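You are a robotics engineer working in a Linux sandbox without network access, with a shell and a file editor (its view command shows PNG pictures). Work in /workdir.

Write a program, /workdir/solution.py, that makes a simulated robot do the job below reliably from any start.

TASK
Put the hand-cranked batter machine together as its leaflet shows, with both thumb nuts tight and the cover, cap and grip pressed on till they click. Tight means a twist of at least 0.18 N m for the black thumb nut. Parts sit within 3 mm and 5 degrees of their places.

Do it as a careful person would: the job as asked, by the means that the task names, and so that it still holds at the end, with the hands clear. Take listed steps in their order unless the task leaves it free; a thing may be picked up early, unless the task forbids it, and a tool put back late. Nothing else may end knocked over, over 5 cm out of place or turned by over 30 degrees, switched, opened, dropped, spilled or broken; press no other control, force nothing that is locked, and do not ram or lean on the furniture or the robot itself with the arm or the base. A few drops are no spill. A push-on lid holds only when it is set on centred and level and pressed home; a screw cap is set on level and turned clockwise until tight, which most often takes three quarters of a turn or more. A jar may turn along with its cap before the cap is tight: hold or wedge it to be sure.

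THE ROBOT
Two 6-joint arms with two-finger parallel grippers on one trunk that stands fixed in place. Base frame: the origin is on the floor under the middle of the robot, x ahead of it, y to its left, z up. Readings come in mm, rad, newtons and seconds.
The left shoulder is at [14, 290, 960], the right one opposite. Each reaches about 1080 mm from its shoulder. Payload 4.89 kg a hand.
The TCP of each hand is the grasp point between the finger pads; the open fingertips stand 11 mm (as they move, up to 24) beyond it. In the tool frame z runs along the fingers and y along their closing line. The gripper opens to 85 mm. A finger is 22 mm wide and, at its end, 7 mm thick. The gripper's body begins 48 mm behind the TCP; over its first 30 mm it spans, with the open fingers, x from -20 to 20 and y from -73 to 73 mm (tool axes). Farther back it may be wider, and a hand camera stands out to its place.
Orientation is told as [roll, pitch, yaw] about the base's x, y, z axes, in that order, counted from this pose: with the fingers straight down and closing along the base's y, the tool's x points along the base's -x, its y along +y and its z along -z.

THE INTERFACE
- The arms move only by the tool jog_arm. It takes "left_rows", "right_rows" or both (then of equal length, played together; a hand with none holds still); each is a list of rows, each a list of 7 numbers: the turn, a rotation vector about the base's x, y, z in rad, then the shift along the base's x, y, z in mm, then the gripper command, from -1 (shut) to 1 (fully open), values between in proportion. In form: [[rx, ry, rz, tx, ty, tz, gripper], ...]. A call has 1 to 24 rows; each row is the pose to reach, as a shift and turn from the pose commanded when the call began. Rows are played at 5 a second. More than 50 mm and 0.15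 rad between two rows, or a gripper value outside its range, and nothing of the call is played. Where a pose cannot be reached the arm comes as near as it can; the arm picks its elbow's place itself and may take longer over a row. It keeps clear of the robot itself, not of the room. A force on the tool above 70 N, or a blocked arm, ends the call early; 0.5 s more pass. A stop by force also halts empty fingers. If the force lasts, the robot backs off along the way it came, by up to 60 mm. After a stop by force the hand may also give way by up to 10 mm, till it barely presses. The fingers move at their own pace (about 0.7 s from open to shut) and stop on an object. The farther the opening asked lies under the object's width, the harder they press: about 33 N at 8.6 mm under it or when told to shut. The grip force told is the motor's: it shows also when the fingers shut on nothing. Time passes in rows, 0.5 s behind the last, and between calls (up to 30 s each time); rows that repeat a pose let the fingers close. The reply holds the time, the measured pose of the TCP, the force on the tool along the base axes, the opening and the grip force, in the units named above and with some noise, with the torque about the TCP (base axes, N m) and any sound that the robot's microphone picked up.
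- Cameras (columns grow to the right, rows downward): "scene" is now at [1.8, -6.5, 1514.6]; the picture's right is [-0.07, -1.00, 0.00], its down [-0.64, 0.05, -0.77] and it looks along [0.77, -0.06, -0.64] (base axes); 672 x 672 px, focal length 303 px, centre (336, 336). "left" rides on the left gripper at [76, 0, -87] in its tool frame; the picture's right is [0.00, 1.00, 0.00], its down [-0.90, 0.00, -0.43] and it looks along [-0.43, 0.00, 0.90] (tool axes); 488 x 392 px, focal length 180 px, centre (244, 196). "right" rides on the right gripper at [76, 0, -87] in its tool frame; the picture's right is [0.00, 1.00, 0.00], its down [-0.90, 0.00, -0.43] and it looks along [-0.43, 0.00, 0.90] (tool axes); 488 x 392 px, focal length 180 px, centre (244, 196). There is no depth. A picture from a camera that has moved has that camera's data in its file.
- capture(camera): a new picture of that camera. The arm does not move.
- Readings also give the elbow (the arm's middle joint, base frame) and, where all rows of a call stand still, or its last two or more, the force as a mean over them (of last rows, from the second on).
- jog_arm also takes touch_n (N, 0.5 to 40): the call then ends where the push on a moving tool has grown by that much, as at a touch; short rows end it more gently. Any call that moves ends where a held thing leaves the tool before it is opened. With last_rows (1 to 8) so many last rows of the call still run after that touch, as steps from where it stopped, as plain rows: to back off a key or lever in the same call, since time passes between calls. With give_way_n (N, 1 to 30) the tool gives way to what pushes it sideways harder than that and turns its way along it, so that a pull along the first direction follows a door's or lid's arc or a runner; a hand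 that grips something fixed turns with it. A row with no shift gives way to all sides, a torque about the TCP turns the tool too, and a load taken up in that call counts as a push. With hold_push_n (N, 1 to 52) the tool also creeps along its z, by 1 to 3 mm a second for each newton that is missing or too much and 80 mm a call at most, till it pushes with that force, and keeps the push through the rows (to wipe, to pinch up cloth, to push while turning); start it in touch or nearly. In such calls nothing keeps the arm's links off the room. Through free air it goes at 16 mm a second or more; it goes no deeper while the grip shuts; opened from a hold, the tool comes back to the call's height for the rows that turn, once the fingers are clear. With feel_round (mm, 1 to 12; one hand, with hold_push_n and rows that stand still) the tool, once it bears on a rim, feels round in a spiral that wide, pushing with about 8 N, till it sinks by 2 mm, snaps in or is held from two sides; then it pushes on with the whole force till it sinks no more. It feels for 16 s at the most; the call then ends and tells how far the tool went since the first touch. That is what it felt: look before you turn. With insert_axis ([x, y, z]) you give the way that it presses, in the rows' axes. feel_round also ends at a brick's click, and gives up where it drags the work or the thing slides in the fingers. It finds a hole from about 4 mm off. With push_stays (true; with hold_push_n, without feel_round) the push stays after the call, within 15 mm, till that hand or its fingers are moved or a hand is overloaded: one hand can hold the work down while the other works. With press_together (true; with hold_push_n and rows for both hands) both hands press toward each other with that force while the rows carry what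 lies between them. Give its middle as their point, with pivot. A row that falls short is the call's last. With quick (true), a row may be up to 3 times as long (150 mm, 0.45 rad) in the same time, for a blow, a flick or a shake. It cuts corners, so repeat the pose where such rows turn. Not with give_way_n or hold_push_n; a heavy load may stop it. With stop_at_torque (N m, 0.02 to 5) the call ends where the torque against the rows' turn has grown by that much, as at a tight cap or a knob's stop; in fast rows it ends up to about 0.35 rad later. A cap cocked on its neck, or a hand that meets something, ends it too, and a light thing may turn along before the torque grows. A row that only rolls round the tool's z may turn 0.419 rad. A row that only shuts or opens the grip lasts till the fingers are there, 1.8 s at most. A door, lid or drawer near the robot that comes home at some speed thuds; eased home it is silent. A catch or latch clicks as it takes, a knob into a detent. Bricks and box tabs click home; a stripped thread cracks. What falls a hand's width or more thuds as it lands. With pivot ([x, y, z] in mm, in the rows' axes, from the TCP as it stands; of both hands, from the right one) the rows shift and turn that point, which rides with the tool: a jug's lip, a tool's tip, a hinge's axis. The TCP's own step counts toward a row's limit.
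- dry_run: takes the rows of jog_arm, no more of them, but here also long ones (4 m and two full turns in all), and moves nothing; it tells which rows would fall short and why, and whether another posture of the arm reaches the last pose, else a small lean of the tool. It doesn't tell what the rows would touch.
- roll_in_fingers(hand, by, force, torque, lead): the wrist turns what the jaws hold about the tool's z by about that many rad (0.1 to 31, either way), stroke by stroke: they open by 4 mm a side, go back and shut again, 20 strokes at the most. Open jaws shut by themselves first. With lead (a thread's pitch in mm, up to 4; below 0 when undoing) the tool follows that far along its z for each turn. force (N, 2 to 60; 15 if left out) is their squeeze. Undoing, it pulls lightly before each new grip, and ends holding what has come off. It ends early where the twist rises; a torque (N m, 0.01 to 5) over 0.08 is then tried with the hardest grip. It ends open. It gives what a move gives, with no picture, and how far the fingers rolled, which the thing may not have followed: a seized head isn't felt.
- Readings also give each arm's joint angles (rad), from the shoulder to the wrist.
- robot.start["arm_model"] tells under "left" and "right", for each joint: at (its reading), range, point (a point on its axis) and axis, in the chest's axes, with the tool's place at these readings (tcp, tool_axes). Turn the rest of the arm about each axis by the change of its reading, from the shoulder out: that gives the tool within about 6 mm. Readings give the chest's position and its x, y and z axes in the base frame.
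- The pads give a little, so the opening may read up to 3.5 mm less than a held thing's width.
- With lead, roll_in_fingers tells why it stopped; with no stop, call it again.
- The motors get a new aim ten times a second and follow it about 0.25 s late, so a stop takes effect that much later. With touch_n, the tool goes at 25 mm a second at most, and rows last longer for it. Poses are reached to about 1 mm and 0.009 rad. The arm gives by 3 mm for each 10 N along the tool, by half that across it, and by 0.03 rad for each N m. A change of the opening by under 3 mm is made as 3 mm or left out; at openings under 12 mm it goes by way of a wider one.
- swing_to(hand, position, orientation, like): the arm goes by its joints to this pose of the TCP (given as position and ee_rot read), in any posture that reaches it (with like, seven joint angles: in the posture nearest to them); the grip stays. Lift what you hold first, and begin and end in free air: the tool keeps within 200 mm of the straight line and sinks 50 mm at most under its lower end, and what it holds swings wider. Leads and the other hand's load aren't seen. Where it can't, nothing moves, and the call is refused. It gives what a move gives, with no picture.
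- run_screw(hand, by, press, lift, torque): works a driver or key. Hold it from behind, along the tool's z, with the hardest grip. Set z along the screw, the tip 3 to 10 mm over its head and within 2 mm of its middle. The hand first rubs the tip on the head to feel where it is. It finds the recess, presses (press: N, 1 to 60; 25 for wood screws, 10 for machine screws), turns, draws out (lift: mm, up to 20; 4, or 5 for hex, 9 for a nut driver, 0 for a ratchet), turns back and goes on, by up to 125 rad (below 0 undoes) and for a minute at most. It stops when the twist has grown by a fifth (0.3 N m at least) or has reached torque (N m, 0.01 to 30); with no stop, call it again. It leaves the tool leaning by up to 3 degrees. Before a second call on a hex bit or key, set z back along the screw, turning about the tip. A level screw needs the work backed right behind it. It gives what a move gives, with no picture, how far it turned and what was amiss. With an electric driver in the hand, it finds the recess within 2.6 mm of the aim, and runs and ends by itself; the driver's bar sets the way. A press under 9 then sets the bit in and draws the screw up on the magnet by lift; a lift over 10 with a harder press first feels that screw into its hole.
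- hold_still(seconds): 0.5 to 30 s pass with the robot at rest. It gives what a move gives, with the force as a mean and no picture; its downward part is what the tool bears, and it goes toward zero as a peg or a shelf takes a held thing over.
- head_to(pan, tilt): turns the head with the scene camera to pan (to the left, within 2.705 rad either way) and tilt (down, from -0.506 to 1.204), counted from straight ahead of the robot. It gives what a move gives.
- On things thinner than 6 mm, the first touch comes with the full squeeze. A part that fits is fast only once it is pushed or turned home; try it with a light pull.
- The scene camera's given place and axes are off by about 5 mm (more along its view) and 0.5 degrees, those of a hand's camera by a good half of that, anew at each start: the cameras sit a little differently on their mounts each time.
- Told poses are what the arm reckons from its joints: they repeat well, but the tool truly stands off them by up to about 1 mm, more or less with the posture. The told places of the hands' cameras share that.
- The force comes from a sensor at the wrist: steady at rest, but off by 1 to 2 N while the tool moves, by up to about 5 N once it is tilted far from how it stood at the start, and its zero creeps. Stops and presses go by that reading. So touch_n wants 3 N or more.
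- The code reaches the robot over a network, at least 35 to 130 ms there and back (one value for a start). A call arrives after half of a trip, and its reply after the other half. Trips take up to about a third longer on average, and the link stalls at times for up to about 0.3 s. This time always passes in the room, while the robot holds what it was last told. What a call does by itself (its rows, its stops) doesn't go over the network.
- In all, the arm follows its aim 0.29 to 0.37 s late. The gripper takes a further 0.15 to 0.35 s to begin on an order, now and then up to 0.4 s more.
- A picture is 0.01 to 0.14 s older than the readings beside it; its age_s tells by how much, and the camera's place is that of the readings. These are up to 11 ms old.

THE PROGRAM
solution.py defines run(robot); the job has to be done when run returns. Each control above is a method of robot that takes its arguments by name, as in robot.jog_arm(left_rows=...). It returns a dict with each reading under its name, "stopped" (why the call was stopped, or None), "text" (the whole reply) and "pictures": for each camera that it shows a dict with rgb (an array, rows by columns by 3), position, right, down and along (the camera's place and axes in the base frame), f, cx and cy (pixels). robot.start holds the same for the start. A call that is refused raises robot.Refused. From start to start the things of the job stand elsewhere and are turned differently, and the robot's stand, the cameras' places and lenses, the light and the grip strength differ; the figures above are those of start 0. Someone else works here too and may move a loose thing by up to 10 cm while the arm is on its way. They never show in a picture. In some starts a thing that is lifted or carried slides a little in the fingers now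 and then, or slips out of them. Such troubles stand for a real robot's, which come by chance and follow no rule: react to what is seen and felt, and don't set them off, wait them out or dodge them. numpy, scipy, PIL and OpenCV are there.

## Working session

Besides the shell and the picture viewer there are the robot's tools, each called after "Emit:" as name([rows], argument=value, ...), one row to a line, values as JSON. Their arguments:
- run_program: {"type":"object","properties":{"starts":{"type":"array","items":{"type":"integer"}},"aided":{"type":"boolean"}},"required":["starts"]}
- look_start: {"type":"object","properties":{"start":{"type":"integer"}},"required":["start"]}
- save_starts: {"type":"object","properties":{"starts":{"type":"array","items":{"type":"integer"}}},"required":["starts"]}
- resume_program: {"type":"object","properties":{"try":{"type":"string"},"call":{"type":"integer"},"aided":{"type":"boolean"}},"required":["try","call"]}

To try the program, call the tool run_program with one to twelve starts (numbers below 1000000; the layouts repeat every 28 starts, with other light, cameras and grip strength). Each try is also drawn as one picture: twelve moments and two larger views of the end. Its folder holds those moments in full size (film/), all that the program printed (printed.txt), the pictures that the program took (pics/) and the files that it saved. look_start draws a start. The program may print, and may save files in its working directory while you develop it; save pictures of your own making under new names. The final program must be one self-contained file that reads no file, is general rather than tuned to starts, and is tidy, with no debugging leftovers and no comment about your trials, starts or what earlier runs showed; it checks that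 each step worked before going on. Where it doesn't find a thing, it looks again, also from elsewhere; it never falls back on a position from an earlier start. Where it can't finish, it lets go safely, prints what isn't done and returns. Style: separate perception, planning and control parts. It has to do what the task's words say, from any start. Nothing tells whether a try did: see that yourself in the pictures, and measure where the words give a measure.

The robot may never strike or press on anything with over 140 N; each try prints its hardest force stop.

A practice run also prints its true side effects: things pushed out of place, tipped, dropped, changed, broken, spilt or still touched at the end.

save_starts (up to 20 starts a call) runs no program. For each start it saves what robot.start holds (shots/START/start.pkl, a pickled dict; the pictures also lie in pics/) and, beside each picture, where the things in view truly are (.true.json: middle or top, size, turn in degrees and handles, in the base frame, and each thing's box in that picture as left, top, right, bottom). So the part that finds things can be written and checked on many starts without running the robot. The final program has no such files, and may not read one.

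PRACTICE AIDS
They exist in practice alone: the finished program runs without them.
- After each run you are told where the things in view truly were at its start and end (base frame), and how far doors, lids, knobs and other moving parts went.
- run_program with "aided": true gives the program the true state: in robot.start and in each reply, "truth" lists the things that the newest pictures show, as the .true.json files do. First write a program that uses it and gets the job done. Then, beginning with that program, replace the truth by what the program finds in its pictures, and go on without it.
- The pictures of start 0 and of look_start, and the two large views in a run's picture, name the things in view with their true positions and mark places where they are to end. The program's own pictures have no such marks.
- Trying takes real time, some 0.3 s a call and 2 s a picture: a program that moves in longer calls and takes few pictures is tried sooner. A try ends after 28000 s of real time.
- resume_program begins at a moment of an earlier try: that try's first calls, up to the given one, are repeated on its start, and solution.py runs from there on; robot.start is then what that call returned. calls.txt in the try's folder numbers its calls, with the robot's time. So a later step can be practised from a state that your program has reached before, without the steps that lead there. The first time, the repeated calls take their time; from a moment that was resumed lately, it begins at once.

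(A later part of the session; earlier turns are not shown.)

```bash
cd /workdir && cat src/f_job.py; cat w/tb2.py; cat w/x_drop3.py; cat w/build.py
```

```text
# ======================================================================================
# The job
# ======================================================================================

ATTEMPTS = 6
HOVER = 45.0
PITCH, FIRST_TURN, FREE_RUN, TIGHT = 1.25, 1.1, 34.0, 0.3
PRESSED = {"cover": 36.0, "cap": 0.0, "grip": 0.0}      # with the fingers this far apart


class Assembly:
    """Takes the leaflet's steps in turn, and checks each one."""

    def __init__(self, robot):
        self.arms = {side: Arm(robot, side) for side in SIDES}
        self.bench = Bench()
        self.done = {"stand": self.bench.machine[0]}
        self.unsure = False         # of where the loose things are
        self.dragged = False        # the meshed gears may have been turned

    def travel(self, arm, end, opening=None):
        """Goes over the things to a pose, with the other arm out of the way."""
        for other in self.arms.values():
            if other is not arm:
                self.park(other)
        self.cross(arm, end, opening)

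    def park(self, arm):
        if distance(arm.aim, rest_pose(arm.side)) > 10:
            self.cross(arm, rest_pose(arm.side))

    def cross(self, arm, end, opening=None):
        route = Terrain(self.bench.others(arm.part)).route(arm.hand(opening), arm.aim, end)
        if route is None:
            raise Mishap("there is no way there")
        if opening not in (None, arm.opening):
            arm.move(route[0], settle=0)
            arm.open_to(opening)
        if not arm.move(*route, end, step=30.0 if arm.part else 40.0) or distance(arm.pose, end) > 10:
            raise Mishap("the hand didn't get there")

    def survey(self, needed):
        """Looks over the table, from other places too, until the needed parts are found; gives those that aren't."""
        for round_number in range(3):
            views = []
            for side, tool in survey_poses(round_number):
                self.travel(self.arms[side], tool, WIDE_OPEN)
                views.append(self.arms[side].look(calibrate=True))
            needed = [part for part in self.bench.survey(views) if part in needed]
            if not needed:
                break
        return needed

    def goal(self, step):
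        return self.done[step.base].pose @ step.offset

    def goals(self, step):
        return like_poses(step.kind, self.goal(step))

    def plan(self, planner, part, goals):
        return planner(self.bench.others(part), {side: arm.aim for side, arm in self.arms.items()}, part, goals)

    def hover_over(self, part, goals):
        """Brings a hand over the part until a close look bears the grasp out; gives the arm and the grasp."""
        for _ in range(4):
            grasp = self.plan(plan_grasp, part, goals)
            if grasp is None:
                raise Mishap("no hand can get at it")
            arm, part.pose, tool = self.arms[grasp.hand.side], grasp.frame, grasp.frame @ grasp.hold
            self.travel(arm, raised(tool, HOVER), grasp.hand.width)
            view = arm.look()
            if part.base and not self.bench.sight(view, part.base):
                raise Mishap(f"the {part.base.kind} isn't where it was")
            reach = 20.0 if part.shape() in FALLEN_FACES else 8.0
            if not self.bench.sight(view, part, reach, trial_turns(part.shape())):
                raise Mishap("it isn't where it was")
            if part.shape() in ("nut", "cap") and shows_bore(view, part):
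                part.pose, self.unsure = part.pose @ RESTING[f"upturned {part.kind}"], False
                raise Mishap("it stands on its head")
            if part.shape() in GEAR_DISCS:
                part.pose = align_square(view, part)
            if distance(tool, part.pose @ grasp.hold) < 3.5 and angle_between(tool, part.pose @ grasp.hold) < 0.1:
                break
        return arm, grasp

    def take(self, part, goals):
        """Picks the part up; gives the arm that holds it."""
        part.handled = True
        arm, grasp = self.hover_over(part, goals)
        tool = part.pose @ grasp.hold
        arm.move(raised(tool, HOVER - 10), settle=0)
        if arm.touch(tool, force=8.0, step=5.0) and distance(arm.pose, tool) > 2:
            arm.rise(HOVER)
            raise Mishap("the fingers met something on their way down")
        if not arm.grab(part, grasp.hold, grasp.width):
            arm.open_to(grasp.hand.width)
            arm.rise(HOVER)
            raise Mishap("the fingers didn't close on it as they should")
        view = arm.look()
        expected = part.at(at_height(view.tool @ inverse(grasp.hold), part.pose[2, 3]))
        arm.hold = inverse(locate_gripped(view, expected, self.bench.others(part))) @ view.tool
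        arm.draw_up(BLADE + 15 if part.shape() == "beater" else 15)
        return arm

    def setting(self, arm, goals):
        """The goal in which the held part is to end."""
        terrain = Terrain(self.bench.others(arm.part))
        cost, frame = plan_setting(terrain, arm.hand(), arm.part.kind, arm.hold, goals)
        if cost == np.inf:
            raise Mishap("the hand can't set it in as it is held")
        return frame

    def hold_seen(self, arm, view):
        """How the held part sits in the fingers in this view, in which it is then masked."""
        held = arm.part.at(view.tool @ inverse(arm.hold))
        held.pose = locate_carried(view, held, self.bench.others(arm.part), arm.width)
        view.mask_part(held)
        return inverse(held.pose) @ view.tool

    def line_up(self, arm, step):
        """Looks at the held part and its seat together, and brings it over the seat; gives its goal."""
        base = self.done[step.base]
        goal = self.setting(arm, self.goals(step))
        turn = inverse(self.goal(step)) @ goal
        self.travel(arm, plan_look(Terrain(self.bench.others(arm.part)), arm.hand(), step.kind, arm.hold, goal))
        view = arm.look()
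        arm.hold = self.hold_seen(arm, view)
        if not self.bench.sight_machine(view, arm.part):
            raise Mishap("the machine isn't where it was")
        if base.kind == "beater":
            self.bench.sight(view, base, reach=3.0)
        if base.kind == "crank":
            self.bench.sight_crank(view, base)
        goal = self.goal(step) @ turn
        note("goal", fmt(goal), "tool", fmt(goal @ arm.hold @ FINGERS_DOWN))
        above = raised(goal, SEATS[step.kind].entry + 15) @ arm.hold
        arm.move(at_height(above, max(arm.aim[2, 3], above[2, 3])), step=20.0, settle=0)
        arm.move(above, step=20.0)
        return goal

    def lower(self, arm, resting, doubtful):
        """Lowers the held part, feeling for its seat if it stops short or that is in doubt; tells whether it is in.

        A look shows whether it has been pushed up between the fingers instead.
        """
        def gap():
            note("gap", (arm.load_pose() - resting)[:3, 3].round(1))
            return (arm.load_pose() - resting)[2, 3]

        seat = SEATS[arm.part.kind]
        if not arm.touch(raised(resting, -6) @ arm.hold):
            return False
        if 0.6 < gap() < seat.slack + 0.7:
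            arm.push(7.0)
        if doubtful or gap() > seat.slack:
            arm.push(8.0, feel_round=seat.feel)
            self.dragged = "right small gear" in self.done
        if not seat.rest:
            holds = arm.hold, self.hold_seen(arm, arm.look())
            arm.hold = max(holds, key=lambda hold: (arm.pose @ inverse(hold))[2, 3])
        return -5 < gap() < seat.slack + 0.7

    def set_in(self, arm, step):
        """Brings the held part into its seat; gives the pose in which it is to end."""
        threaded = step.kind == "nut"
        for again in (False, True, True):
            goal = self.line_up(arm, step)
            above, resting = arm.aim, raised(goal, SEATS[step.kind].rest)
            if self.lower(arm, resting, threaded and again) and (not threaded or self.start_thread(arm)):
                return goal
            arm.draw_up(above[2, 3] - arm.pose[2, 3])
        raise Mishap("it doesn't go in")

    def start_thread(self, arm):
        """Turns the held nut under a light push; tells whether its thread has taken."""
        turn = [swung(arm.aim, arm.load_pose(), -angle) for angle in np.linspace(0, FIRST_TURN, 10)]
        arm.push(5.0, *itertools.takewhile(lambda tool: Posture(arm.side, tool).reachable, turn))
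        return arm.tug()

    def screw_down(self, arm):
        """Runs the held nut down its stud in long strokes and tightens it."""
        x, y, z = raised(arm.part.pose, SEATS["nut"].rest)[:3, 3]
        turned_by, width = FIRST_TURN, arm.width
        arm.let_go()
        start = tool_pose(x, y, z + 3 + fingertip(width), yaw_of(arm.aim @ FINGERS_DOWN))
        arm.move(start)
        running = True
        while running and turned_by < FREE_RUN - 0.5:
            arm.roll(min(arm.roll_range) + 0.15)
            arm.open_to(width - 4.5)
            if abs(arm.width - width) > 2.5:
                arm.open_to(width + 14)
                raise Mishap("it has left its stud")
            angle = min(max(arm.roll_range) - 0.15, FREE_RUN - turned_by)
            running = arm.roll(angle, PITCH * angle / (2 * np.pi), stop_at_torque=0.1)
            turned_by += angle
            arm.open_to(width + 12)
        if not any(arm.twist(25.0, PITCH, TIGHT) for _ in range(2)):
            raise Mishap("it doesn't get tight")
        note("run down", round(distance(start, arm.pose), 1))
        if distance(start, arm.pose) < SEATS["nut"].rest - 3:
            arm.twist(-31.0, PITCH, 2 * TIGHT)
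            arm.open_to(width + 14)
            raise Mishap("it binds before it is down")

    def press_home(self, arm, part):
        """Presses on the part with the fingertips, harder and harder, until it clicks; tells whether it did."""
        opening = PRESSED[part.kind]
        x, y, z = carry(part.pose, (0, 0, CORNERS[part.kind][:, 2].max()))
        tool = tool_pose(x, y, z + fingertip(opening), yaw_of(arm.aim @ FINGERS_DOWN))
        arm.move(at_height(tool, max(arm.aim[2, 3], tool[2, 3] + 10)))
        arm.open_to(opening)
        arm.move(raised(tool, 10), step=15.0)
        arm.touch(raised(tool, -3), force=4.0)
        note("press from", round((arm.pose - tool)[2, 3], 1))
        for force in (15, 25, 35, 45, 52):
            if not arm.clicked:
                arm.push(force)
        arm.rise(30)
        arm.open_to(opening + 50)
        return arm.clicked

    def ease_up(self, arm, part):
        """Gives a clipped part a light tug and lowers it again, for a catch that has sprung takes only from above."""
        pinch = PINCHES[part.kind][0]
        x, y, z = carry(part.pose, pinch.tips)
        tool = tool_pose(x, y, z + fingertip(pinch.width), yaw_of(self.done["bridge"].pose))
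        self.travel(arm, raised(tool, HOVER), min(WIDE_OPEN, pinch.width + 24))
        if not arm.touch(tool, force=8.0, step=5.0):
            arm.open_to(pinch.width - 10)
            arm.tug()
            arm.touch(tool)
            arm.let_go()
        arm.rise(35)

    def press_again(self, arm):
        """Presses the clipped parts on anew in turn, until whatever was heard to spring off has clicked again."""
        for part in 2 * self.bench.machine:
            if arm.pops and part.kind in PRESSED:
                arm.clicked = False
                self.ease_up(arm, part)
                if arm.clicked or self.press_home(arm, part):
                    print(f"{part.kind}: it sprang off and was pressed on again")
                    arm.pops -= 1

    def lead_crank(self, arm):
        """Leads the crank by the held grip to where the leaflet shows it.

        If the gears may have been turned, it gets there in ever smaller swings, which centre them in their play.
        """
        bridge = self.done["bridge"].pose
        x, y, _ = (inverse(bridge) @ arm.load_pose())[:3, 3]
        start = np.arctan2(y, x)
        widest = 10 if self.dragged or abs(start) > 5.5 * DEG else 0
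        ends = [start] + [(-1) ** size * size * DEG for size in range(widest, -1, -1)]
        arm.play([swung(arm.aim, bridge, angle - start) for first, last in itertools.pairwise(ends)
                  for angle in np.linspace(first, last, 3 + int(abs(last - first) / (4 * DEG)))])

    def check_seated(self, arm, part):
        """The pose in which a look finds the part that was set in."""
        frame, quality = locate(arm.look(), part, self.bench.machine, reach=3.0)
        note("seated", part.kind, fmt(frame), "q %.2f off %.1f %.1f" % (quality, distance(frame, part.pose), angle_between(frame, part.pose) / DEG))
        if quality < FOUND or distance(frame, part.pose) > 7 or angle_between(frame, part.pose) > 6 * DEG:
            raise Mishap("it isn't in its place")
        return frame

    def make_ready(self, step, part):
        """Sets a part down anew for as long as it can't go straight to its seat."""
        for _ in range(4):
            detour = self.plan(plan_detour, part, self.goals(step))
            if not detour:
                return
            arm = self.take(part, detour)
            part.pose, part.base = self.setting(arm, detour), None
            self.set_down(arm)
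        raise Mishap("no hand can bring it to its seat")

    def put_on(self, step, part):
        self.unsure = True
        self.make_ready(step, part)
        arm = self.take(part, self.goals(step))
        arm.clicked = False
        goal = self.set_in(arm, step)
        if step.kind == "grip":
            self.lead_crank(arm)
        part.pose, part.base, self.unsure = pose(*(arm.load_pose() - goal)[:2, 3]) @ goal, None, False
        if step.kind == "nut":
            self.screw_down(arm)
        else:
            arm.let_go()
        arm.rise(35)
        if step.kind in PRESSED and not (arm.clicked or self.press_home(arm, part)):
            raise Mishap("it doesn't click")
        part.pose = goal @ pose(yaw=yaw_of(inverse(goal) @ self.check_seated(arm, part)))
        part.base = self.done[step.base]
        self.bench.machine.append(part)
        self.done[step.name] = part

    def set_down(self, arm):
        """Sets the held part down in the pose that is noted for it, feeling for its slot if it has one."""
        tool = arm.part.pose @ arm.hold
        self.travel(arm, raised(tool, SEATS[arm.part.kind].entry + 10))
        arm.touch(raised(tool, -5), step=3.0)
        if arm.part.base and distance(arm.pose, tool) > 5:
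            arm.push(8.0, feel_round=4.0)
        arm.let_go()
        arm.rise(HOVER)

    def free_hands(self):
        """Puts a held part back where it was, or on a free place if the hand can't get there."""
        for arm in self.arms.values():
            if part := arm.part:
                terrain = Terrain(self.bench.others(part))
                if not terrain.route(arm.hand(), arm.aim, raised(part.pose @ arm.hold, SEATS[part.kind].entry + 10)):
                    part.pose, part.base = self.setting(arm, terrain.free_poses(part.shape(), part.pose)), None
                self.set_down(arm)

    def seek(self, step, part):
        """Finds the things anew and sees whether the part has fallen over; if it is gone, it may be at its seat."""
        if part in self.survey([self.bench.landmark(), part]):
            part.pose, part.base = raised(self.goal(step), SEATS[step.kind].rest), None
        elif f"fallen {part.kind}" in SHAPES and not part.base:
            side, tool = plan_close_look(self.bench.others(), part)
            self.travel(self.arms[side], tool, WIDE_OPEN)
            self.bench.recognise(self.arms[side].look(), part)

    def do(self, step):
        """Takes a step, starting it afresh after a mishap."""
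        part = min(self.bench.loose(step.kind), key=lambda part: distance(part.pose, self.goal(step)))
        for _ in range(ATTEMPTS):
            note("step", step.kind, step.name, self)
            try:
                self.free_hands()
                if self.unsure:
                    self.seek(step, part)
                return self.put_on(step, part)
            except Mishap as mishap:
                print(f"{step.name}: {mishap}")
        raise Mishap(f"the {step.name} failed {ATTEMPTS} times")

    def build(self):
        missing = self.survey(list(self.bench.parts))
        if missing:
            raise Mishap("nowhere to be seen: " + ", ".join(part.kind for part in missing))
        for step in STEPS:
            self.do(step)
            for arm in self.arms.values():
                self.press_again(arm)

    def left_to_do(self):
        sprung = ["pressing home a part that sprang off" for arm in self.arms.values() if arm.pops]
        return [step.name for step in STEPS if step.name not in self.done] + sprung

    def withdraw(self):
        self.free_hands()
        for arm in self.arms.values():
            self.park(arm)


def run(robot):
    assembly = Assembly(robot)
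    for stage in (assembly.build, assembly.withdraw):
        try:
            stage()
        except (Mishap, robot.Refused) as reason:
            print(f"Stopped: {reason}")
    left = assembly.left_to_do()
    print("Not done: " + ", ".join(left) if left else "The batter machine is together.")
exec(open('/workdir/w/tb.py').read());exec(open('/workdir/w/beat.py').read())
def note(*a): global N;N=a
def truepose(t):
    T=pose(*t[:3],(t[3]+180)*DEG)@motion(turn=(0,t[4]*DEG,0));return T@pose(z=34.5)
Bs=[c for c in C if c['kind']=='beater']
for c in Bs[int(sys.argv[1])::2]:
    views,P=setup(c,('holder',));T=truepose(c['true'])
    for o in Bs:
        if o['run']==c['run'] and o['n'][0]<c['n'][0] and o['run'][:3]=='023' or (o['run'],c['name'][0],o['name'][0])==('044_start300','r','l')and c['run']==o['run']:
            for v in views:v.mask_part(Part('beater',truepose(o['true'])))
    t=time.time();F,s=find_beater(views)
    print(c['run'][9:],c['name'][0],'z%d t%d'%(c['true'][2]-740,c['true'][4]),*N,'score %.2f'%s,'off',(carry(F,(0,0,-34.5))-c['true'][:3]).round(),'tilt %.0f roll %.0f axis err %.0f'%(tilt_of(F)/DEG,np.arcsin(F[2,1])/DEG,np.arccos(min(1,F[:3,2]@T[:3,2]))/DEG),'%.0fs'%(time.time()-t),flush=True)

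_line_up=Assembly.line_up
_seen=set();_rng=None
def _dropping_line_up(self,arm,step):
    global _rng
    if _rng is None: _rng=np.random.default_rng(int(abs(arm.robot.start['pictures']['scene']['position'][0])*1000) if 'pictures' in arm.robot.start and 'scene' in arm.robot.start['pictures'] else 0)
    if step.name not in _seen:
        _seen.add(step.name)
        if _rng.random()<{'bowl':.2,'bridge':.25,'nut':1,'beater':.6,'small gear':.8,'large gear':.5,'cover':.6,'crank':1,'cap':1,'grip':1}[step.kind]:
            T=Terrain(self.bench.others(arm.part))
            route=T.route(arm.hand(),arm.aim,plan_look(T,arm.hand(),step.kind,arm.hold,self.setting(arm,self.goals(step))))
            rows=[];play=arm.play;arm.play=lambda poses,**o:rows.extend(poses);arm.move(*route,step=30.0);arm.play=play
            k=int(_rng.integers(0,2 if step.kind=='beater' else 5));rows=rows[:k+3];arm.part=None
            g=[2*w/85-1 for w in (arm.opening,arm.width+3)];arm.opening=arm.width+3
            arm.jog([np.r_[turn_between(arm.aim,p),(p-arm.aim)[:3,3],g[i>=k]].tolist() for i,p in enumerate(rows)],rows[-1])
            raise Mishap('TEST DROP %d'%k)
    return _line_up(self,arm,step)
Assembly.line_up=_dropping_line_up

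def _build_on(self):
    self.survey(list(self.bench.parts))
    for step in STEPS:
        if step.base not in self.done: continue
        try: self.do(step)
        except Mishap as m:
            print('GIVEN UP',m)
            self.free_hands()
            for p in self.bench.loose(step.kind):
                if p.handled: _lost.append(p)
        for arm in self.arms.values(): self.press_again(arm)
_lost=[];_loose=Bench.loose
Bench.loose=lambda self,kind:[p for p in _loose(self,kind) if p not in _lost]
Assembly.build=_build_on
def print(*a):
    if a[0].startswith(('GIVEN','Not','The','CRASH','Stopped')): _b.print(*a)
    if _L: _L.f.write('>> ' + ' '.join(map(str, a)) + '\n')
"""build.py dev [extra.py] | final | resume RUN STEPNAME [extra.py]"""
import sys,glob,re,pickle,base64
src=''.join(open(f).read() for f in sorted(glob.glob('/workdir/src/[a-f]*.py')))
mode=sys.argv[1];extra=''.join(open(f).read() for f in sys.argv[2:] if f.endswith('.py'))
if mode=='final': src=''.join(l for l in src.splitlines(True) if not l.lstrip().startswith('note('))
else:
    src+=open('/workdir/w/logwrap.py').read()
    if mode=='resume':
        d=sorted(glob.glob(f'/workdir/runs/{sys.argv[2]}*'))[0];log,fits=pickle.load(open(d+'/log.pkl','rb'))
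        key,S=[f for f in fits if isinstance(f[0],tuple) and f[0][1]==sys.argv[3]][0]
        n=max(int(l[1:].split()[0]) for l in open(d+'/calls_log.txt') if l[0]=='#' and 'capture' not in l and int(l[1:].split()[0])<=key[2])
        src+='_BASE=%d\n_RESUME=%r\n'%(n,base64.b64encode(pickle.dumps(S)));print('resume',d[9:],'call',n)
    src+=extra
open('/workdir/solution.py','w').write(src);compile(src,'s','exec')
```

```bash
cd /workdir && cat w/tb.py; echo ------; cat w/cases44.py; echo ------; cat w/logwrap.py; echo -----; cat w/dev.py; echo ----; cat w/dr.py; cat w/ed.py; ls runs | tail -14
```

```text
__name__='x';exec(open('/workdir/w/v44.py').read())
note=lambda *a:None
C=[c for f in sorted(glob.glob('/workdir/w/drops*.pkl')) for c in pickle.load(open(f,'rb'))]
def setup(c,unmasked=()):
    S=c['state'];views=[]
    for sd,p in c['pics']:
        p=dict(p,rgb=cv2.imdecode(p['rgb'],1));views.append(View(p,max(S['arms'][sd]['mounts'],key=lambda m:m[1])[0],85))
    P=[Part(k,T) for k,T,b in S['parts']]
    for v in views:
        for p in P:
            if p.kind not in unmasked and (p.kind!='beater' or p.pose[2,3]<800): v.mask_part(p)
    return views,P
if sys.argv[1:2]==['old']:
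  for c in [c for c in C if c['kind']=='beater']:
    views,P=setup(c);t=np.array(c['true'][:3])
    sp=[max([(round(s,2),round(wrap(yaw_of(f)-c['true'][3]*DEG-np.pi)/DEG)) for f,s in spot(v,'fallen beater',740,6) if np.linalg.norm((f[:3,3]-t)[:2])<45],default=None) for v in views]
    f=find_shape(views,'fallen beater',740)
    print(c['run'][9:],c['name'][0],'z%d t%d'%(t[2]-740,c['true'][4]),sp,f and ('%.2f %.2f off %.0f'%(f.score,f.support,np.linalg.norm((carry(f.shape.pose,(25.6,0,8))-t)[:2]))))
------
__name__='x';exec(open('/workdir/w/v44.py').read())
NAME={v:k for k,v in KINDS.items()};cases=[]
for d in sorted(glob.glob('runs/'+sys.argv[1]+'_*')):
    run=d[5:];log,fits=pickle.load(open(d+'/log.pkl','rb'));F=dict(f for f in fits if not isinstance(f[0],tuple))
    B=open(d+'/calls_log.txt').read().split('==== STEP ')[1:]
    for a,b in zip(B,B[1:]):
        name=a.split('\n')[0];kind=[s.kind for s in STEPS if s.name==name][0]
        if not('TEST DROP' in a or 'slipped' in a) or not b.startswith(name): continue
        ns=[int(x) for x in re.findall(r'#(\d+) capture',b)]
        T=[t for n in ns[:5] for t in log[n][2]['truth'] if t['name']==NAME[kind]]
        if kind=='beater':T=[t for t in T if t['tilt']>20]
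        if T: t=T[0];cases.append(dict(run=run,name=name,kind=kind,true=(*t['centre'],t['yaw'],t['tilt']),n=ns[:4],state=F[ns[0]],pics=[(log[n][1]['camera'],log[n][2]['pictures'][log[n][1]['camera']]) for n in ns[:4]],truth=[t for n in ns[:4] for t in log[n][2]['truth']]))
pickle.dump(cases,open('w/drops%s.pkl'%sys.argv[1],'wb'));print(len(cases))
------

# ---- development wrapper
import pickle as _pk, builtins as _b, traceback as _tb, time as _time, base64 as _b64
_NAMES={'stand':'machine stand','bowl':'batter bowl','bridge':'gear bridge','beater':'paddle beater','small gear':'small gear','large gear':'large gear','crank':'crank arm','nut':'black thumb nut','cover':'gear cover','cap':'hub cap','grip':'crank grip'}
def _l(v): return ','.join('%g'%round(x,3) for x in v)
class _Log:
    def __init__(s, robot):
        s._r = robot; s.start = robot.start; s.Refused = robot.Refused; s.log = [('start', {}, robot.start)]; s.last = robot.start; s.kind='stand'
        s.f = open('calls_log.txt', 'w')
    def __getattr__(s, name):
        def call(**kw):
            try: r = getattr(s._r, name)(**kw)
            except s.Refused as e:
                print('REFUSED', name, e); raise
            s.log.append((name, kw, r)); n=len(s.log)-1+_BASE
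            if 'left_position' in r:
                s.last = r
                h = kw.get('hand') or ('left' if 'left_rows' in kw else 'right')
                rows = kw.get(h + '_rows', [[0] * 7])
                ex = {k[:40]: (('touch' if 'changed by as much' in v else v[:130]) if isinstance(v, str) else v) for k, v in r.items() if v and not k.startswith(('stopped in', 'left_', 'right_', 'left joints', 'right joints', 'chest', 'head', 'text', 'truth', 'time_s', 'pictures'))}
                line = '#%d %.0fs %s n%d %s p %s r %s F %s T %s w%.1f %s' % (n, r['time_s'], h[0], len(rows), ' '.join('%s=%s'%(k[:6],v) for k, v in kw.items() if not k.endswith('t_rows') and k != 'hand'), _l(r[h + '_position']), _l(r[h + '_ee_rot']), _l(r[h + '_force']), _l(r[h + '_wrist_torque']), r[h + '_width'], ex or '')
            else:
                line = '#%d %s' % (n, name) + ''.join(' | TRUE %s z%g yaw %g tilt %g'%(_l(t['centre'][:2]),t['foot_top_z'][0],t['yaw'],t['tilt']) for t in r.get('truth',[]) if _NAMES[s.kind] in t['name'])
                if _A: _FITS.append((len(s.log)-1,_state(_A)))
            s.f.write(line + '\n'); s.f.flush()
            return r
        return call
_run = run
_L = _A = None
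_FITS = []
_BASE = 0
_RESUME = None
def _state(A):
    P=A.bench.parts;ix=lambda p:None if p is None else P.index(p)
    return dict(parts=[(p.kind,p.pose,ix(p.base)) for p in P],handled=[p.handled for p in P],machine=[ix(p) for p in A.bench.machine],done={k:ix(p) for k,p in A.done.items()},arms={s:dict(mounts=list(a.mounts),opening=a.opening,hold=a.hold,part=ix(a.part),width=a.width) for s,a in A.arms.items()})
def _restore(A,S):
    P=[Part(k,T) for k,T,b in S['parts']]
    for p,(k,T,b) in zip(P,S['parts']): p.base=None if b is None else P[b]
    for p,h in zip(P,S.get('handled',[])): p.handled=h
    A.bench.parts=P;A.bench.leaflet=P[0];A.bench.machine=[P[i] for i in S['machine']];A.done={k:P[i] for k,i in S['done'].items()};A.unsure=False
    for s,a in A.arms.items(): a.mounts=S['arms'][s]['mounts'];a.opening=S['arms'][s]['opening']
def print(*a):
    _b.print(*a)
    if _L: _L.f.write('>> ' + ' '.join(map(str, a)) + '\n')
def note(*a):
    global _A
    if a[0]=='step':
        _L.kind=a[1];_A=a[3];a=('==== STEP',a[2]);_FITS.append((('step',a[1],len(_L.log)-1+_BASE),_state(_A)))
    line='   ' + ' '.join(map(str, a)) + '\n'
    if line!=_L.__dict__.get('line'): _L.f.write(line)
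    _L.line=line
def fmt(T): return '%.1f %.1f %.1f yaw %.1f tilt %.1f' % (*T[:3, 3], yaw_of(T) / DEG, tilt_of(T) / DEG)
def _resumed(self):
    _restore(self,_pk.loads(_b64.b64decode(_RESUME)))
    for step in STEPS:
        if step.name not in self.done: self.do(step)
    for arm in self.arms.values(): self.press_again(arm)
def run(robot):
    global _L
    _L = _Log(robot); t = _time.time()
    if _RESUME: Assembly.build=_resumed
    try: _run(_L)
    except Exception: note(_tb.format_exc()); print('CRASH', _tb.format_exc().splitlines()[-1])
    finally:
        import resource; note('real time %.0f cpu %.0f rss %d' % (_time.time() - t, _time.process_time(), resource.getrusage(0).ru_maxrss//1024))
        for n, k, r in _L.log:
            for p in r.get('pictures', {}).values(): p['rgb'] = cv2.imencode('.png', np.asarray(p['rgb']))[1]
        _pk.dump((_L.log, _FITS), open('log.pkl', 'wb')); _L.f.close()
-----
import sys,glob,pickle,time,json,os
sys.path.insert(0,'/workdir/w')
from PIL import Image,ImageDraw
from vt import ld,tile
note=print
for _f in sorted(glob.glob('/workdir/src/[a-e]*.py')): exec(compile(open(_f).read(),_f,'exec'))
np.set_printoptions(precision=2,suppress=True,linewidth=170)
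def overlay(view,part,others=(),size=480,label='',pad=8):
    e=Edges(view,part,others,most=3000);px=e.pixels(part.pose)
    if not len(px): px=np.array([[0,0],[487,391]])
    c=(px.min(0)+px.max(0))/2;h=(px.max(0)-px.min(0)).max()/2+pad;s=size/2/h
    M=np.array([[s,0,size/2-c[0]*s],[0,s,size/2-c[1]*s]])
    im=Image.fromarray(cv2.warpAffine((np.clip(view.rgb*.65,0,1)**.8*255).astype('u1'),M,(size,size),flags=cv2.INTER_CUBIC));d=ImageDraw.Draw(im)
    for p,k in zip(px,e.contrast.any(1)):
        x,y=M@[*p,1];d.point((round(x),round(y)),fill=(0,255,255) if k else (255,0,255))
    d.text((2,2),label,fill=(255,255,0));return im
def fmt(T): return '%.2f %.2f %.2f yaw %.2f tilt %.2f'%(*T[:3,3],yaw_of(T)/DEG,tilt_of(T)/DEG)
def load(run):
    log,fits=pickle.load(open(sorted(glob.glob(f'/workdir/runs/{run}*'))[0]+'/log.pkl','rb'))
    for n,k,r in log:
        for p in r.get('pictures',{}).values(): p['rgb']=cv2.imdecode(p['rgb'],1)
    return log,fits
def shots(log):
    out=[];last=None
    for i,(n,k,r) in enumerate(log):
        if 'left_position' in r:last=r
        if n=='capture': c=k['camera'];out.append(dict(i=i,side=c,pic=r['pictures'][c],width=last.get(c+'_width'),truth=r.get('truth'),last=last))
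    return out
KINDS={'batter machine stand':'stand','enamel batter bowl':'bowl','gear bridge':'bridge','paddle beater':'beater','small gear':'small gear','large gear':'large gear','crank arm':'crank','black thumb nut':'nut','gear cover':'cover','red hub cap':'cap','wooden crank grip':'grip','beater holder':'holder'}
def true_parts(things):
    out=[]
    for t in things:
        k=KINDS.get(t['name'])
        if not k:continue
        T=pose(*t['centre'][:2],t['foot_top_z'][0]+(92 if k=='beater' else 0),t['yaw']*DEG)@pose(-25.5 if k=='crank' else 0)
        if not any(p.kind==k and distance(p.pose,T)<3 for p in out):out.append(Part(k,T))
    return out
def surveys(pat='runs/01[34]_*'):
    for d in sorted(glob.glob(pat)):
        S=shots(load(d[5:])[0]);things=sum((s['truth'] for s in S),[])
        M={s['side']:find_mount(s['pic'])[0] for s in S[:2]}
        yield d[9:],[View(s['pic'],M[s['side']],85) for s in S],true_parts(things),things
def moment(run,n,_c={}):
    """view, parts, arm state at capture n"""
    if run not in _c:_c[run]=load(run)
    log,fits=_c[run];S=dict(f for f in fits if not isinstance(f[0],tuple))[n];name,kw,r=log[n];side=kw['camera'];a=S['arms'][side]
    v=View(r['pictures'][side],max(a['mounts'],key=lambda m:m[1])[0],a['width'])
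    return v,[Part(k,T) for k,T,b in S['parts']],a
----
import re,glob,sys,collections
R=collections.defaultdict(list)
AB={"no hand can get at it":'nohand',"it isn't where it was":'notthere',"the fingers met something on their way down":'met',"the fingers didn't close on it as they should":'width',"it stands on its head":'head',"it doesn't go in":'nogo',"it slipped out of the fingers":'SLIP',"there is no way there":'noway',"no hand can bring it to its seat":'nobring',"the hand can't set it in as it is held":'cantset',"it isn't in its place":'notseated'}
for f in sorted(glob.glob('/workdir/runs/'+sys.argv[1]+'*/calls_log.txt')):
    S=collections.defaultdict(list)
    for l in open(f):
        m=re.match(r'>> ([a-z ]+): (.*)',l)
        if m:S[m[1]].append(AB.get(m[2],m[2].replace('TEST DROP ','D')))
    for k,v in S.items():R[k.replace('left ','').replace('right ','')].append(f.split('/')[3][9:]+k[0]+':'+','.join(v)+('!!' if len(v)>=int(sys.argv[2]) else ''))
for k,v in R.items():print(k,'|',' '.join(v))
def sub(f,*pairs):
    import glob
    f=glob.glob('/workdir/src/'+f+'_*')[0] if len(f)==1 else f
    s=open(f).read()
    for a,b in zip(pairs[::2],pairs[1::2]):
        if isinstance(a,tuple):
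            i=s.index(a[0]);j=s.index(a[1],i) if a[1] else len(s);s=s[:i]+b+s[j:]
        else:
            assert a in s,(f,a)
            s=s.replace(a,b)
    open(f,'w').write(s)
043_start244
043_start245
043_start246
043_start247
044_start300
044_start301
044_start302
044_start303
044_start304
044_start305
044_start306
044_start307
044_start308
044_start309
```

```bash
cd /workdir && python w/dr.py 044 6; grep -h "sight beater\|gripped beater" runs/044_*/calls_log.txt | awk '$0 ~ /tilt (8|9|7|6)[0-9]/' | cut -c1-110 | head -50; (python w/tb2.py 0 > /tmp/tb0.txt & python w/tb2.py 1 > /tmp/tb1.txt; wait); cat /tmp/tb0.txt /tmp/tb1.txt | sed 's/\[(.*)\]//' | sort
```

```text
thumb nut | 300l:D1 300r:D1 301l:D0 301r:D2,cantset,cantset,nobring 302l:D1 302r:D1 303l:D2 303r:D4,notthere,notthere 304l:D2,head 304r:D0 305l:D3 305r:D3,head,nobring 306l:D1 306r:notthere,D4 307l:D3 307r:D2,head 308l:D1 308r:D1 309l:D2 309r:head,D0
beater | 300l:D0,notthere,notthere,notthere,notthere,notthere!! 300r:met,met,met,met,D1,notthere!! 301l:D1 303l:D1,notthere,notthere,notthere,notthere,notthere!! 304l:D0,notthere,width,width 304r:D1,notthere,notthere,notthere,notthere,notthere!! 305r:D1,width,width,width,width,width!! 306l:D1 306r:D0,notthere,notthere,notthere,notthere,notthere!! 308l:D0,nohand,nohand,nohand,nohand,nohand!! 309l:D0,notthere,notthere,notthere,notthere,notthere!! 309r:D1,notthere
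cover | 300c:D0 302c:D0 303c:D4 304c:D3 307c:D2 309c:D3,nohand,nohand,nohand,nohand,nohand!!
crank | 300c:D1 301c:D0 302c:D3,met 303c:D3 304c:met,D0 305c:D0 306c:D4,notthere,notthere,notthere,notthere,nohand!! 308c:D3 309c:D0
cap | 300c:D2,head,nobring,head,nobring,head!! 301c:D2,head,cantset,nogo,nobring 302c:D2,head,SLIP,head 303c:D4 304c:D4,nohand,nohand,nohand,nohand,nohand!! 305c:D3,head,nobring,head 306c:D4 308c:D0 309c:D4,head,nobring,cantset,head,nobring!!
grip | 300g:D0 301g:D0,nogo 302g:D3,noway 303g:D3 304g:D0 305g:D0 308g:D0 309g:D0,nogo,nogo,nogo,nogo,nogo!!
bridge | 301b:D2 303b:D1
small gear | 301l:D1 301r:D1 302r:D1,width 303r:D3 304l:D3 305l:D2 307l:D2 307r:D0 308r:D1 309r:D3
large gear | 301l:D1 304l:D1 307l:D4,notthere,notthere,notthere,notthere,notthere!! 309l:D1
   sight beater 859.9 -119.7 751.0 yaw 98.9 tilt 84.6 q 0.81 moved 1.4
   gripped beater 860.5 -119.4 751.0 yaw 99.5 tilt 84.5 q 0.80 nominal 859.5 -120.1 751.0 yaw 100.6 tilt 84.5
   sight beater 699.9 167.5 751.0 yaw -119.1 tilt 84.6 q 0.85 moved 0.6
   gripped beater 699.7 166.9 751.0 yaw -118.4 tilt 84.9 q 0.69 nominal 699.4 166.6 751.0 yaw -118.1 tilt 84.9
   sight beater 869.5 -222.6 751.0 yaw 48.8 tilt 84.6 q 0.49 moved 16.6
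   sight beater 877.9 -210.3 751.0 yaw 49.8 tilt 84.6 q 0.51 moved 14.9
   sight beater 869.4 -222.2 751.0 yaw 49.0 tilt 84.6 q 0.52 moved 14.6
   sight beater 870.7 -218.5 751.0 yaw 50.1 tilt 84.6 q 0.53 moved 3.9
   sight beater 868.5 -220.9 751.0 yaw 50.8 tilt 84.6 q 0.53 moved 15.6
   sight beater 869.6 -221.4 751.0 yaw 50.2 tilt 84.6 q 0.57 moved 1.2
   sight beater 869.7 -222.3 751.0 yaw 47.5 tilt 84.6 q 0.56 moved 16.1
   sight beater 881.3 -207.0 751.0 yaw 49.1 tilt 84.6 q 0.56 moved 19.2
   sight beater 871.7 -223.5 751.0 yaw 45.4 tilt 84.6 q 0.49 moved 19.1
   sight beater 882.2 -205.6 751.0 yaw 48.3 tilt 84.6 q 0.63 moved 20.8
   gripped beater 881.6 -208.3 751.0 yaw 45.3 tilt 84.5 q 0.48 nominal 882.8 -205.3 751.0 yaw 48.2 tilt 84.5
   sight beater 648.3 105.9 751.0 yaw -136.0 tilt 84.6 q 0.67 moved 9.9
   sight beater 648.3 105.6 751.0 yaw -137.0 tilt 84.6 q 0.56 moved 0.3
   gripped beater 645.7 106.2 751.0 yaw -138.0 tilt 84.7 q 0.49 nominal 648.6 105.9 751.0 yaw -137.8 tilt 84.7
   sight beater 876.3 -265.4 751.0 yaw 47.8 tilt 84.6 q 0.70 moved 0.8
   sight beater 873.8 -266.9 751.0 yaw 48.1 tilt 84.6 q 0.75 moved 1.0
   sight beater 871.1 -268.4 751.0 yaw 48.4 tilt 84.6 q 0.76 moved 1.0
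   sight beater 868.7 -269.3 751.0 yaw 49.0 tilt 84.6 q 0.74 moved 1.2
   sight beater 866.2 -270.2 751.0 yaw 49.5 tilt 84.6 q 0.73 moved 0.7
   sight beater 875.3 -186.2 751.0 yaw 132.5 tilt 84.6 q 0.76 moved 0.5
   gripped beater 876.0 -186.0 751.0 yaw 131.6 tilt 84.5 q 0.70 nominal 875.9 -185.5 751.0 yaw 131.3 tilt 84.5
   sight beater 730.6 159.0 751.0 yaw 179.6 tilt 84.6 q 0.75 moved 1.2
   gripped beater 733.9 154.0 751.0 yaw -178.6 tilt 84.5 q 0.58 nominal 730.7 158.2 751.0 yaw 178.5 tilt 84.5
   sight beater 861.0 -261.0 751.0 yaw -132.1 tilt 84.6 q 0.71 moved 1.1
   gripped beater 860.1 -259.8 751.0 yaw -132.5 tilt 84.8 q 0.75 nominal 861.0 -261.1 751.0 yaw -132.0 tilt 84
   sight beater 760.1 -245.6 751.0 yaw -179.4 tilt 84.6 q 0.75 moved 0.6
   gripped beater 758.1 -247.6 751.0 yaw -178.0 tilt 84.4 q 0.61 nominal 760.0 -245.7 751.0 yaw -178.3 tilt 84
300 l z124 t70  score 0.77 off [-2. -1.  3.] tilt 67 roll 1 axis err 137 5s
300 r z24 t67  score 0.72 off [-2. -1.  1.] tilt 68 roll 2 axis err 2 5s
301 l z8 t85  score 0.70 off [-2.  0.  1.] tilt 86 roll 1 axis err 2 5s
303 l z10 t89  score 0.57 off [-2.  1.  2.] tilt 90 roll 19 axis err 94 5s
304 l z15 t96  score 0.79 off [ 2. -1. -1.] tilt 95 roll -4 axis err 2 4s
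304 r z8 t85  score 0.77 off [ 1. -1.  0.] tilt 85 roll 4 axis err 170 4s
305 r z8 t85  score 0.81 off [-0.  1.  1.] tilt 83 roll -3 axis err 2 4s
306 l z8 t85  score 0.80 off [ 1.  1. -0.] tilt 87 roll 0 axis err 172 4s
306 r z112 t85  score 0.84 off [1. 3. 1.] tilt 85 roll -1 axis err 0 4s
308 l z8 t85  score 0.79 off [-1.  0.  4.] tilt 85 roll -1 axis err 1 4s
309 l z112 t85  score 0.78 off [-1.  0.  2.] tilt 83 roll 1 axis err 168 4s
309 r z8 t85  score 0.73 off [1. 0. 0.] tilt 85 roll 2 axis err 170 4s
32 l z8 t85  score 0.71 off [ 0. -1.  0.] tilt 84 roll -4 axis err 169 5s
32 r z37 t126  score 0.33 off [  0. -15.  11.] tilt 87 roll -18 axis err 140 5s
33 l z8 t85  score 0.66 off [1. 1. 1.] tilt 84 roll -1 axis err 2 5s
33 r z8 t85  score 0.78 off [ 0. -1.  2.] tilt 83 roll 7 axis err 168 5s
34 l z29 t75  score 0.73 off [-1.  1.  2.] tilt 74 roll -12 axis err 39 5s
34 r z26 t71  score 0.79 off [-50.  10. -17.] tilt 85 roll 4 axis err 115 5s
35 l z11 t90  score 0.61 off [ 2.  1. -1.] tilt 90 roll 21 axis err 88 5s
35 r z109 t87  score 0.82 off [ 1. -0.  1.] tilt 87 roll -4 axis err 2 5s
36 l z8 t85  score 0.65 off [ 1. -0. -2.] tilt 86 roll -3 axis err 171 5s
36 r z11 t91  score 0.75 off [ 0.  0. -0.] tilt 90 roll -4 axis err 179 5s
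37 l z8 t85  score 0.71 off [ 1. -1. -0.] tilt 87 roll -2 axis err 2 5s
37 r z109 t87  score 0.83 off [-1. -1.  3.] tilt 87 roll -0 axis err 0 5s
38 l z11 t91  score 0.78 off [-2.  1.  4.] tilt 90 roll -2 axis err 177 5s
38 r z8 t85  score 0.74 off [ 0. -1.  1.] tilt 84 roll 4 axis err 1 5s
39 l z8 t85  score 0.71 off [ 0. -0.  0.] tilt 85 roll -1 axis err 2 5s
39 r z9 t83  score 0.76 off [ 1. -2.  2.] tilt 82 roll 4 axis err 2 5s
40 l z124 t70  score 0.73 off [-0. -1.  1.] tilt 69 roll 6 axis err 139 5s
41 l z8 t85  score 0.71 off [-1. -2.  1.] tilt 88 roll -0 axis err 3 5s
41 r z8 t85  score 0.71 off [23. 66.  0.] tilt 85 roll 3 axis err 169 5s
```

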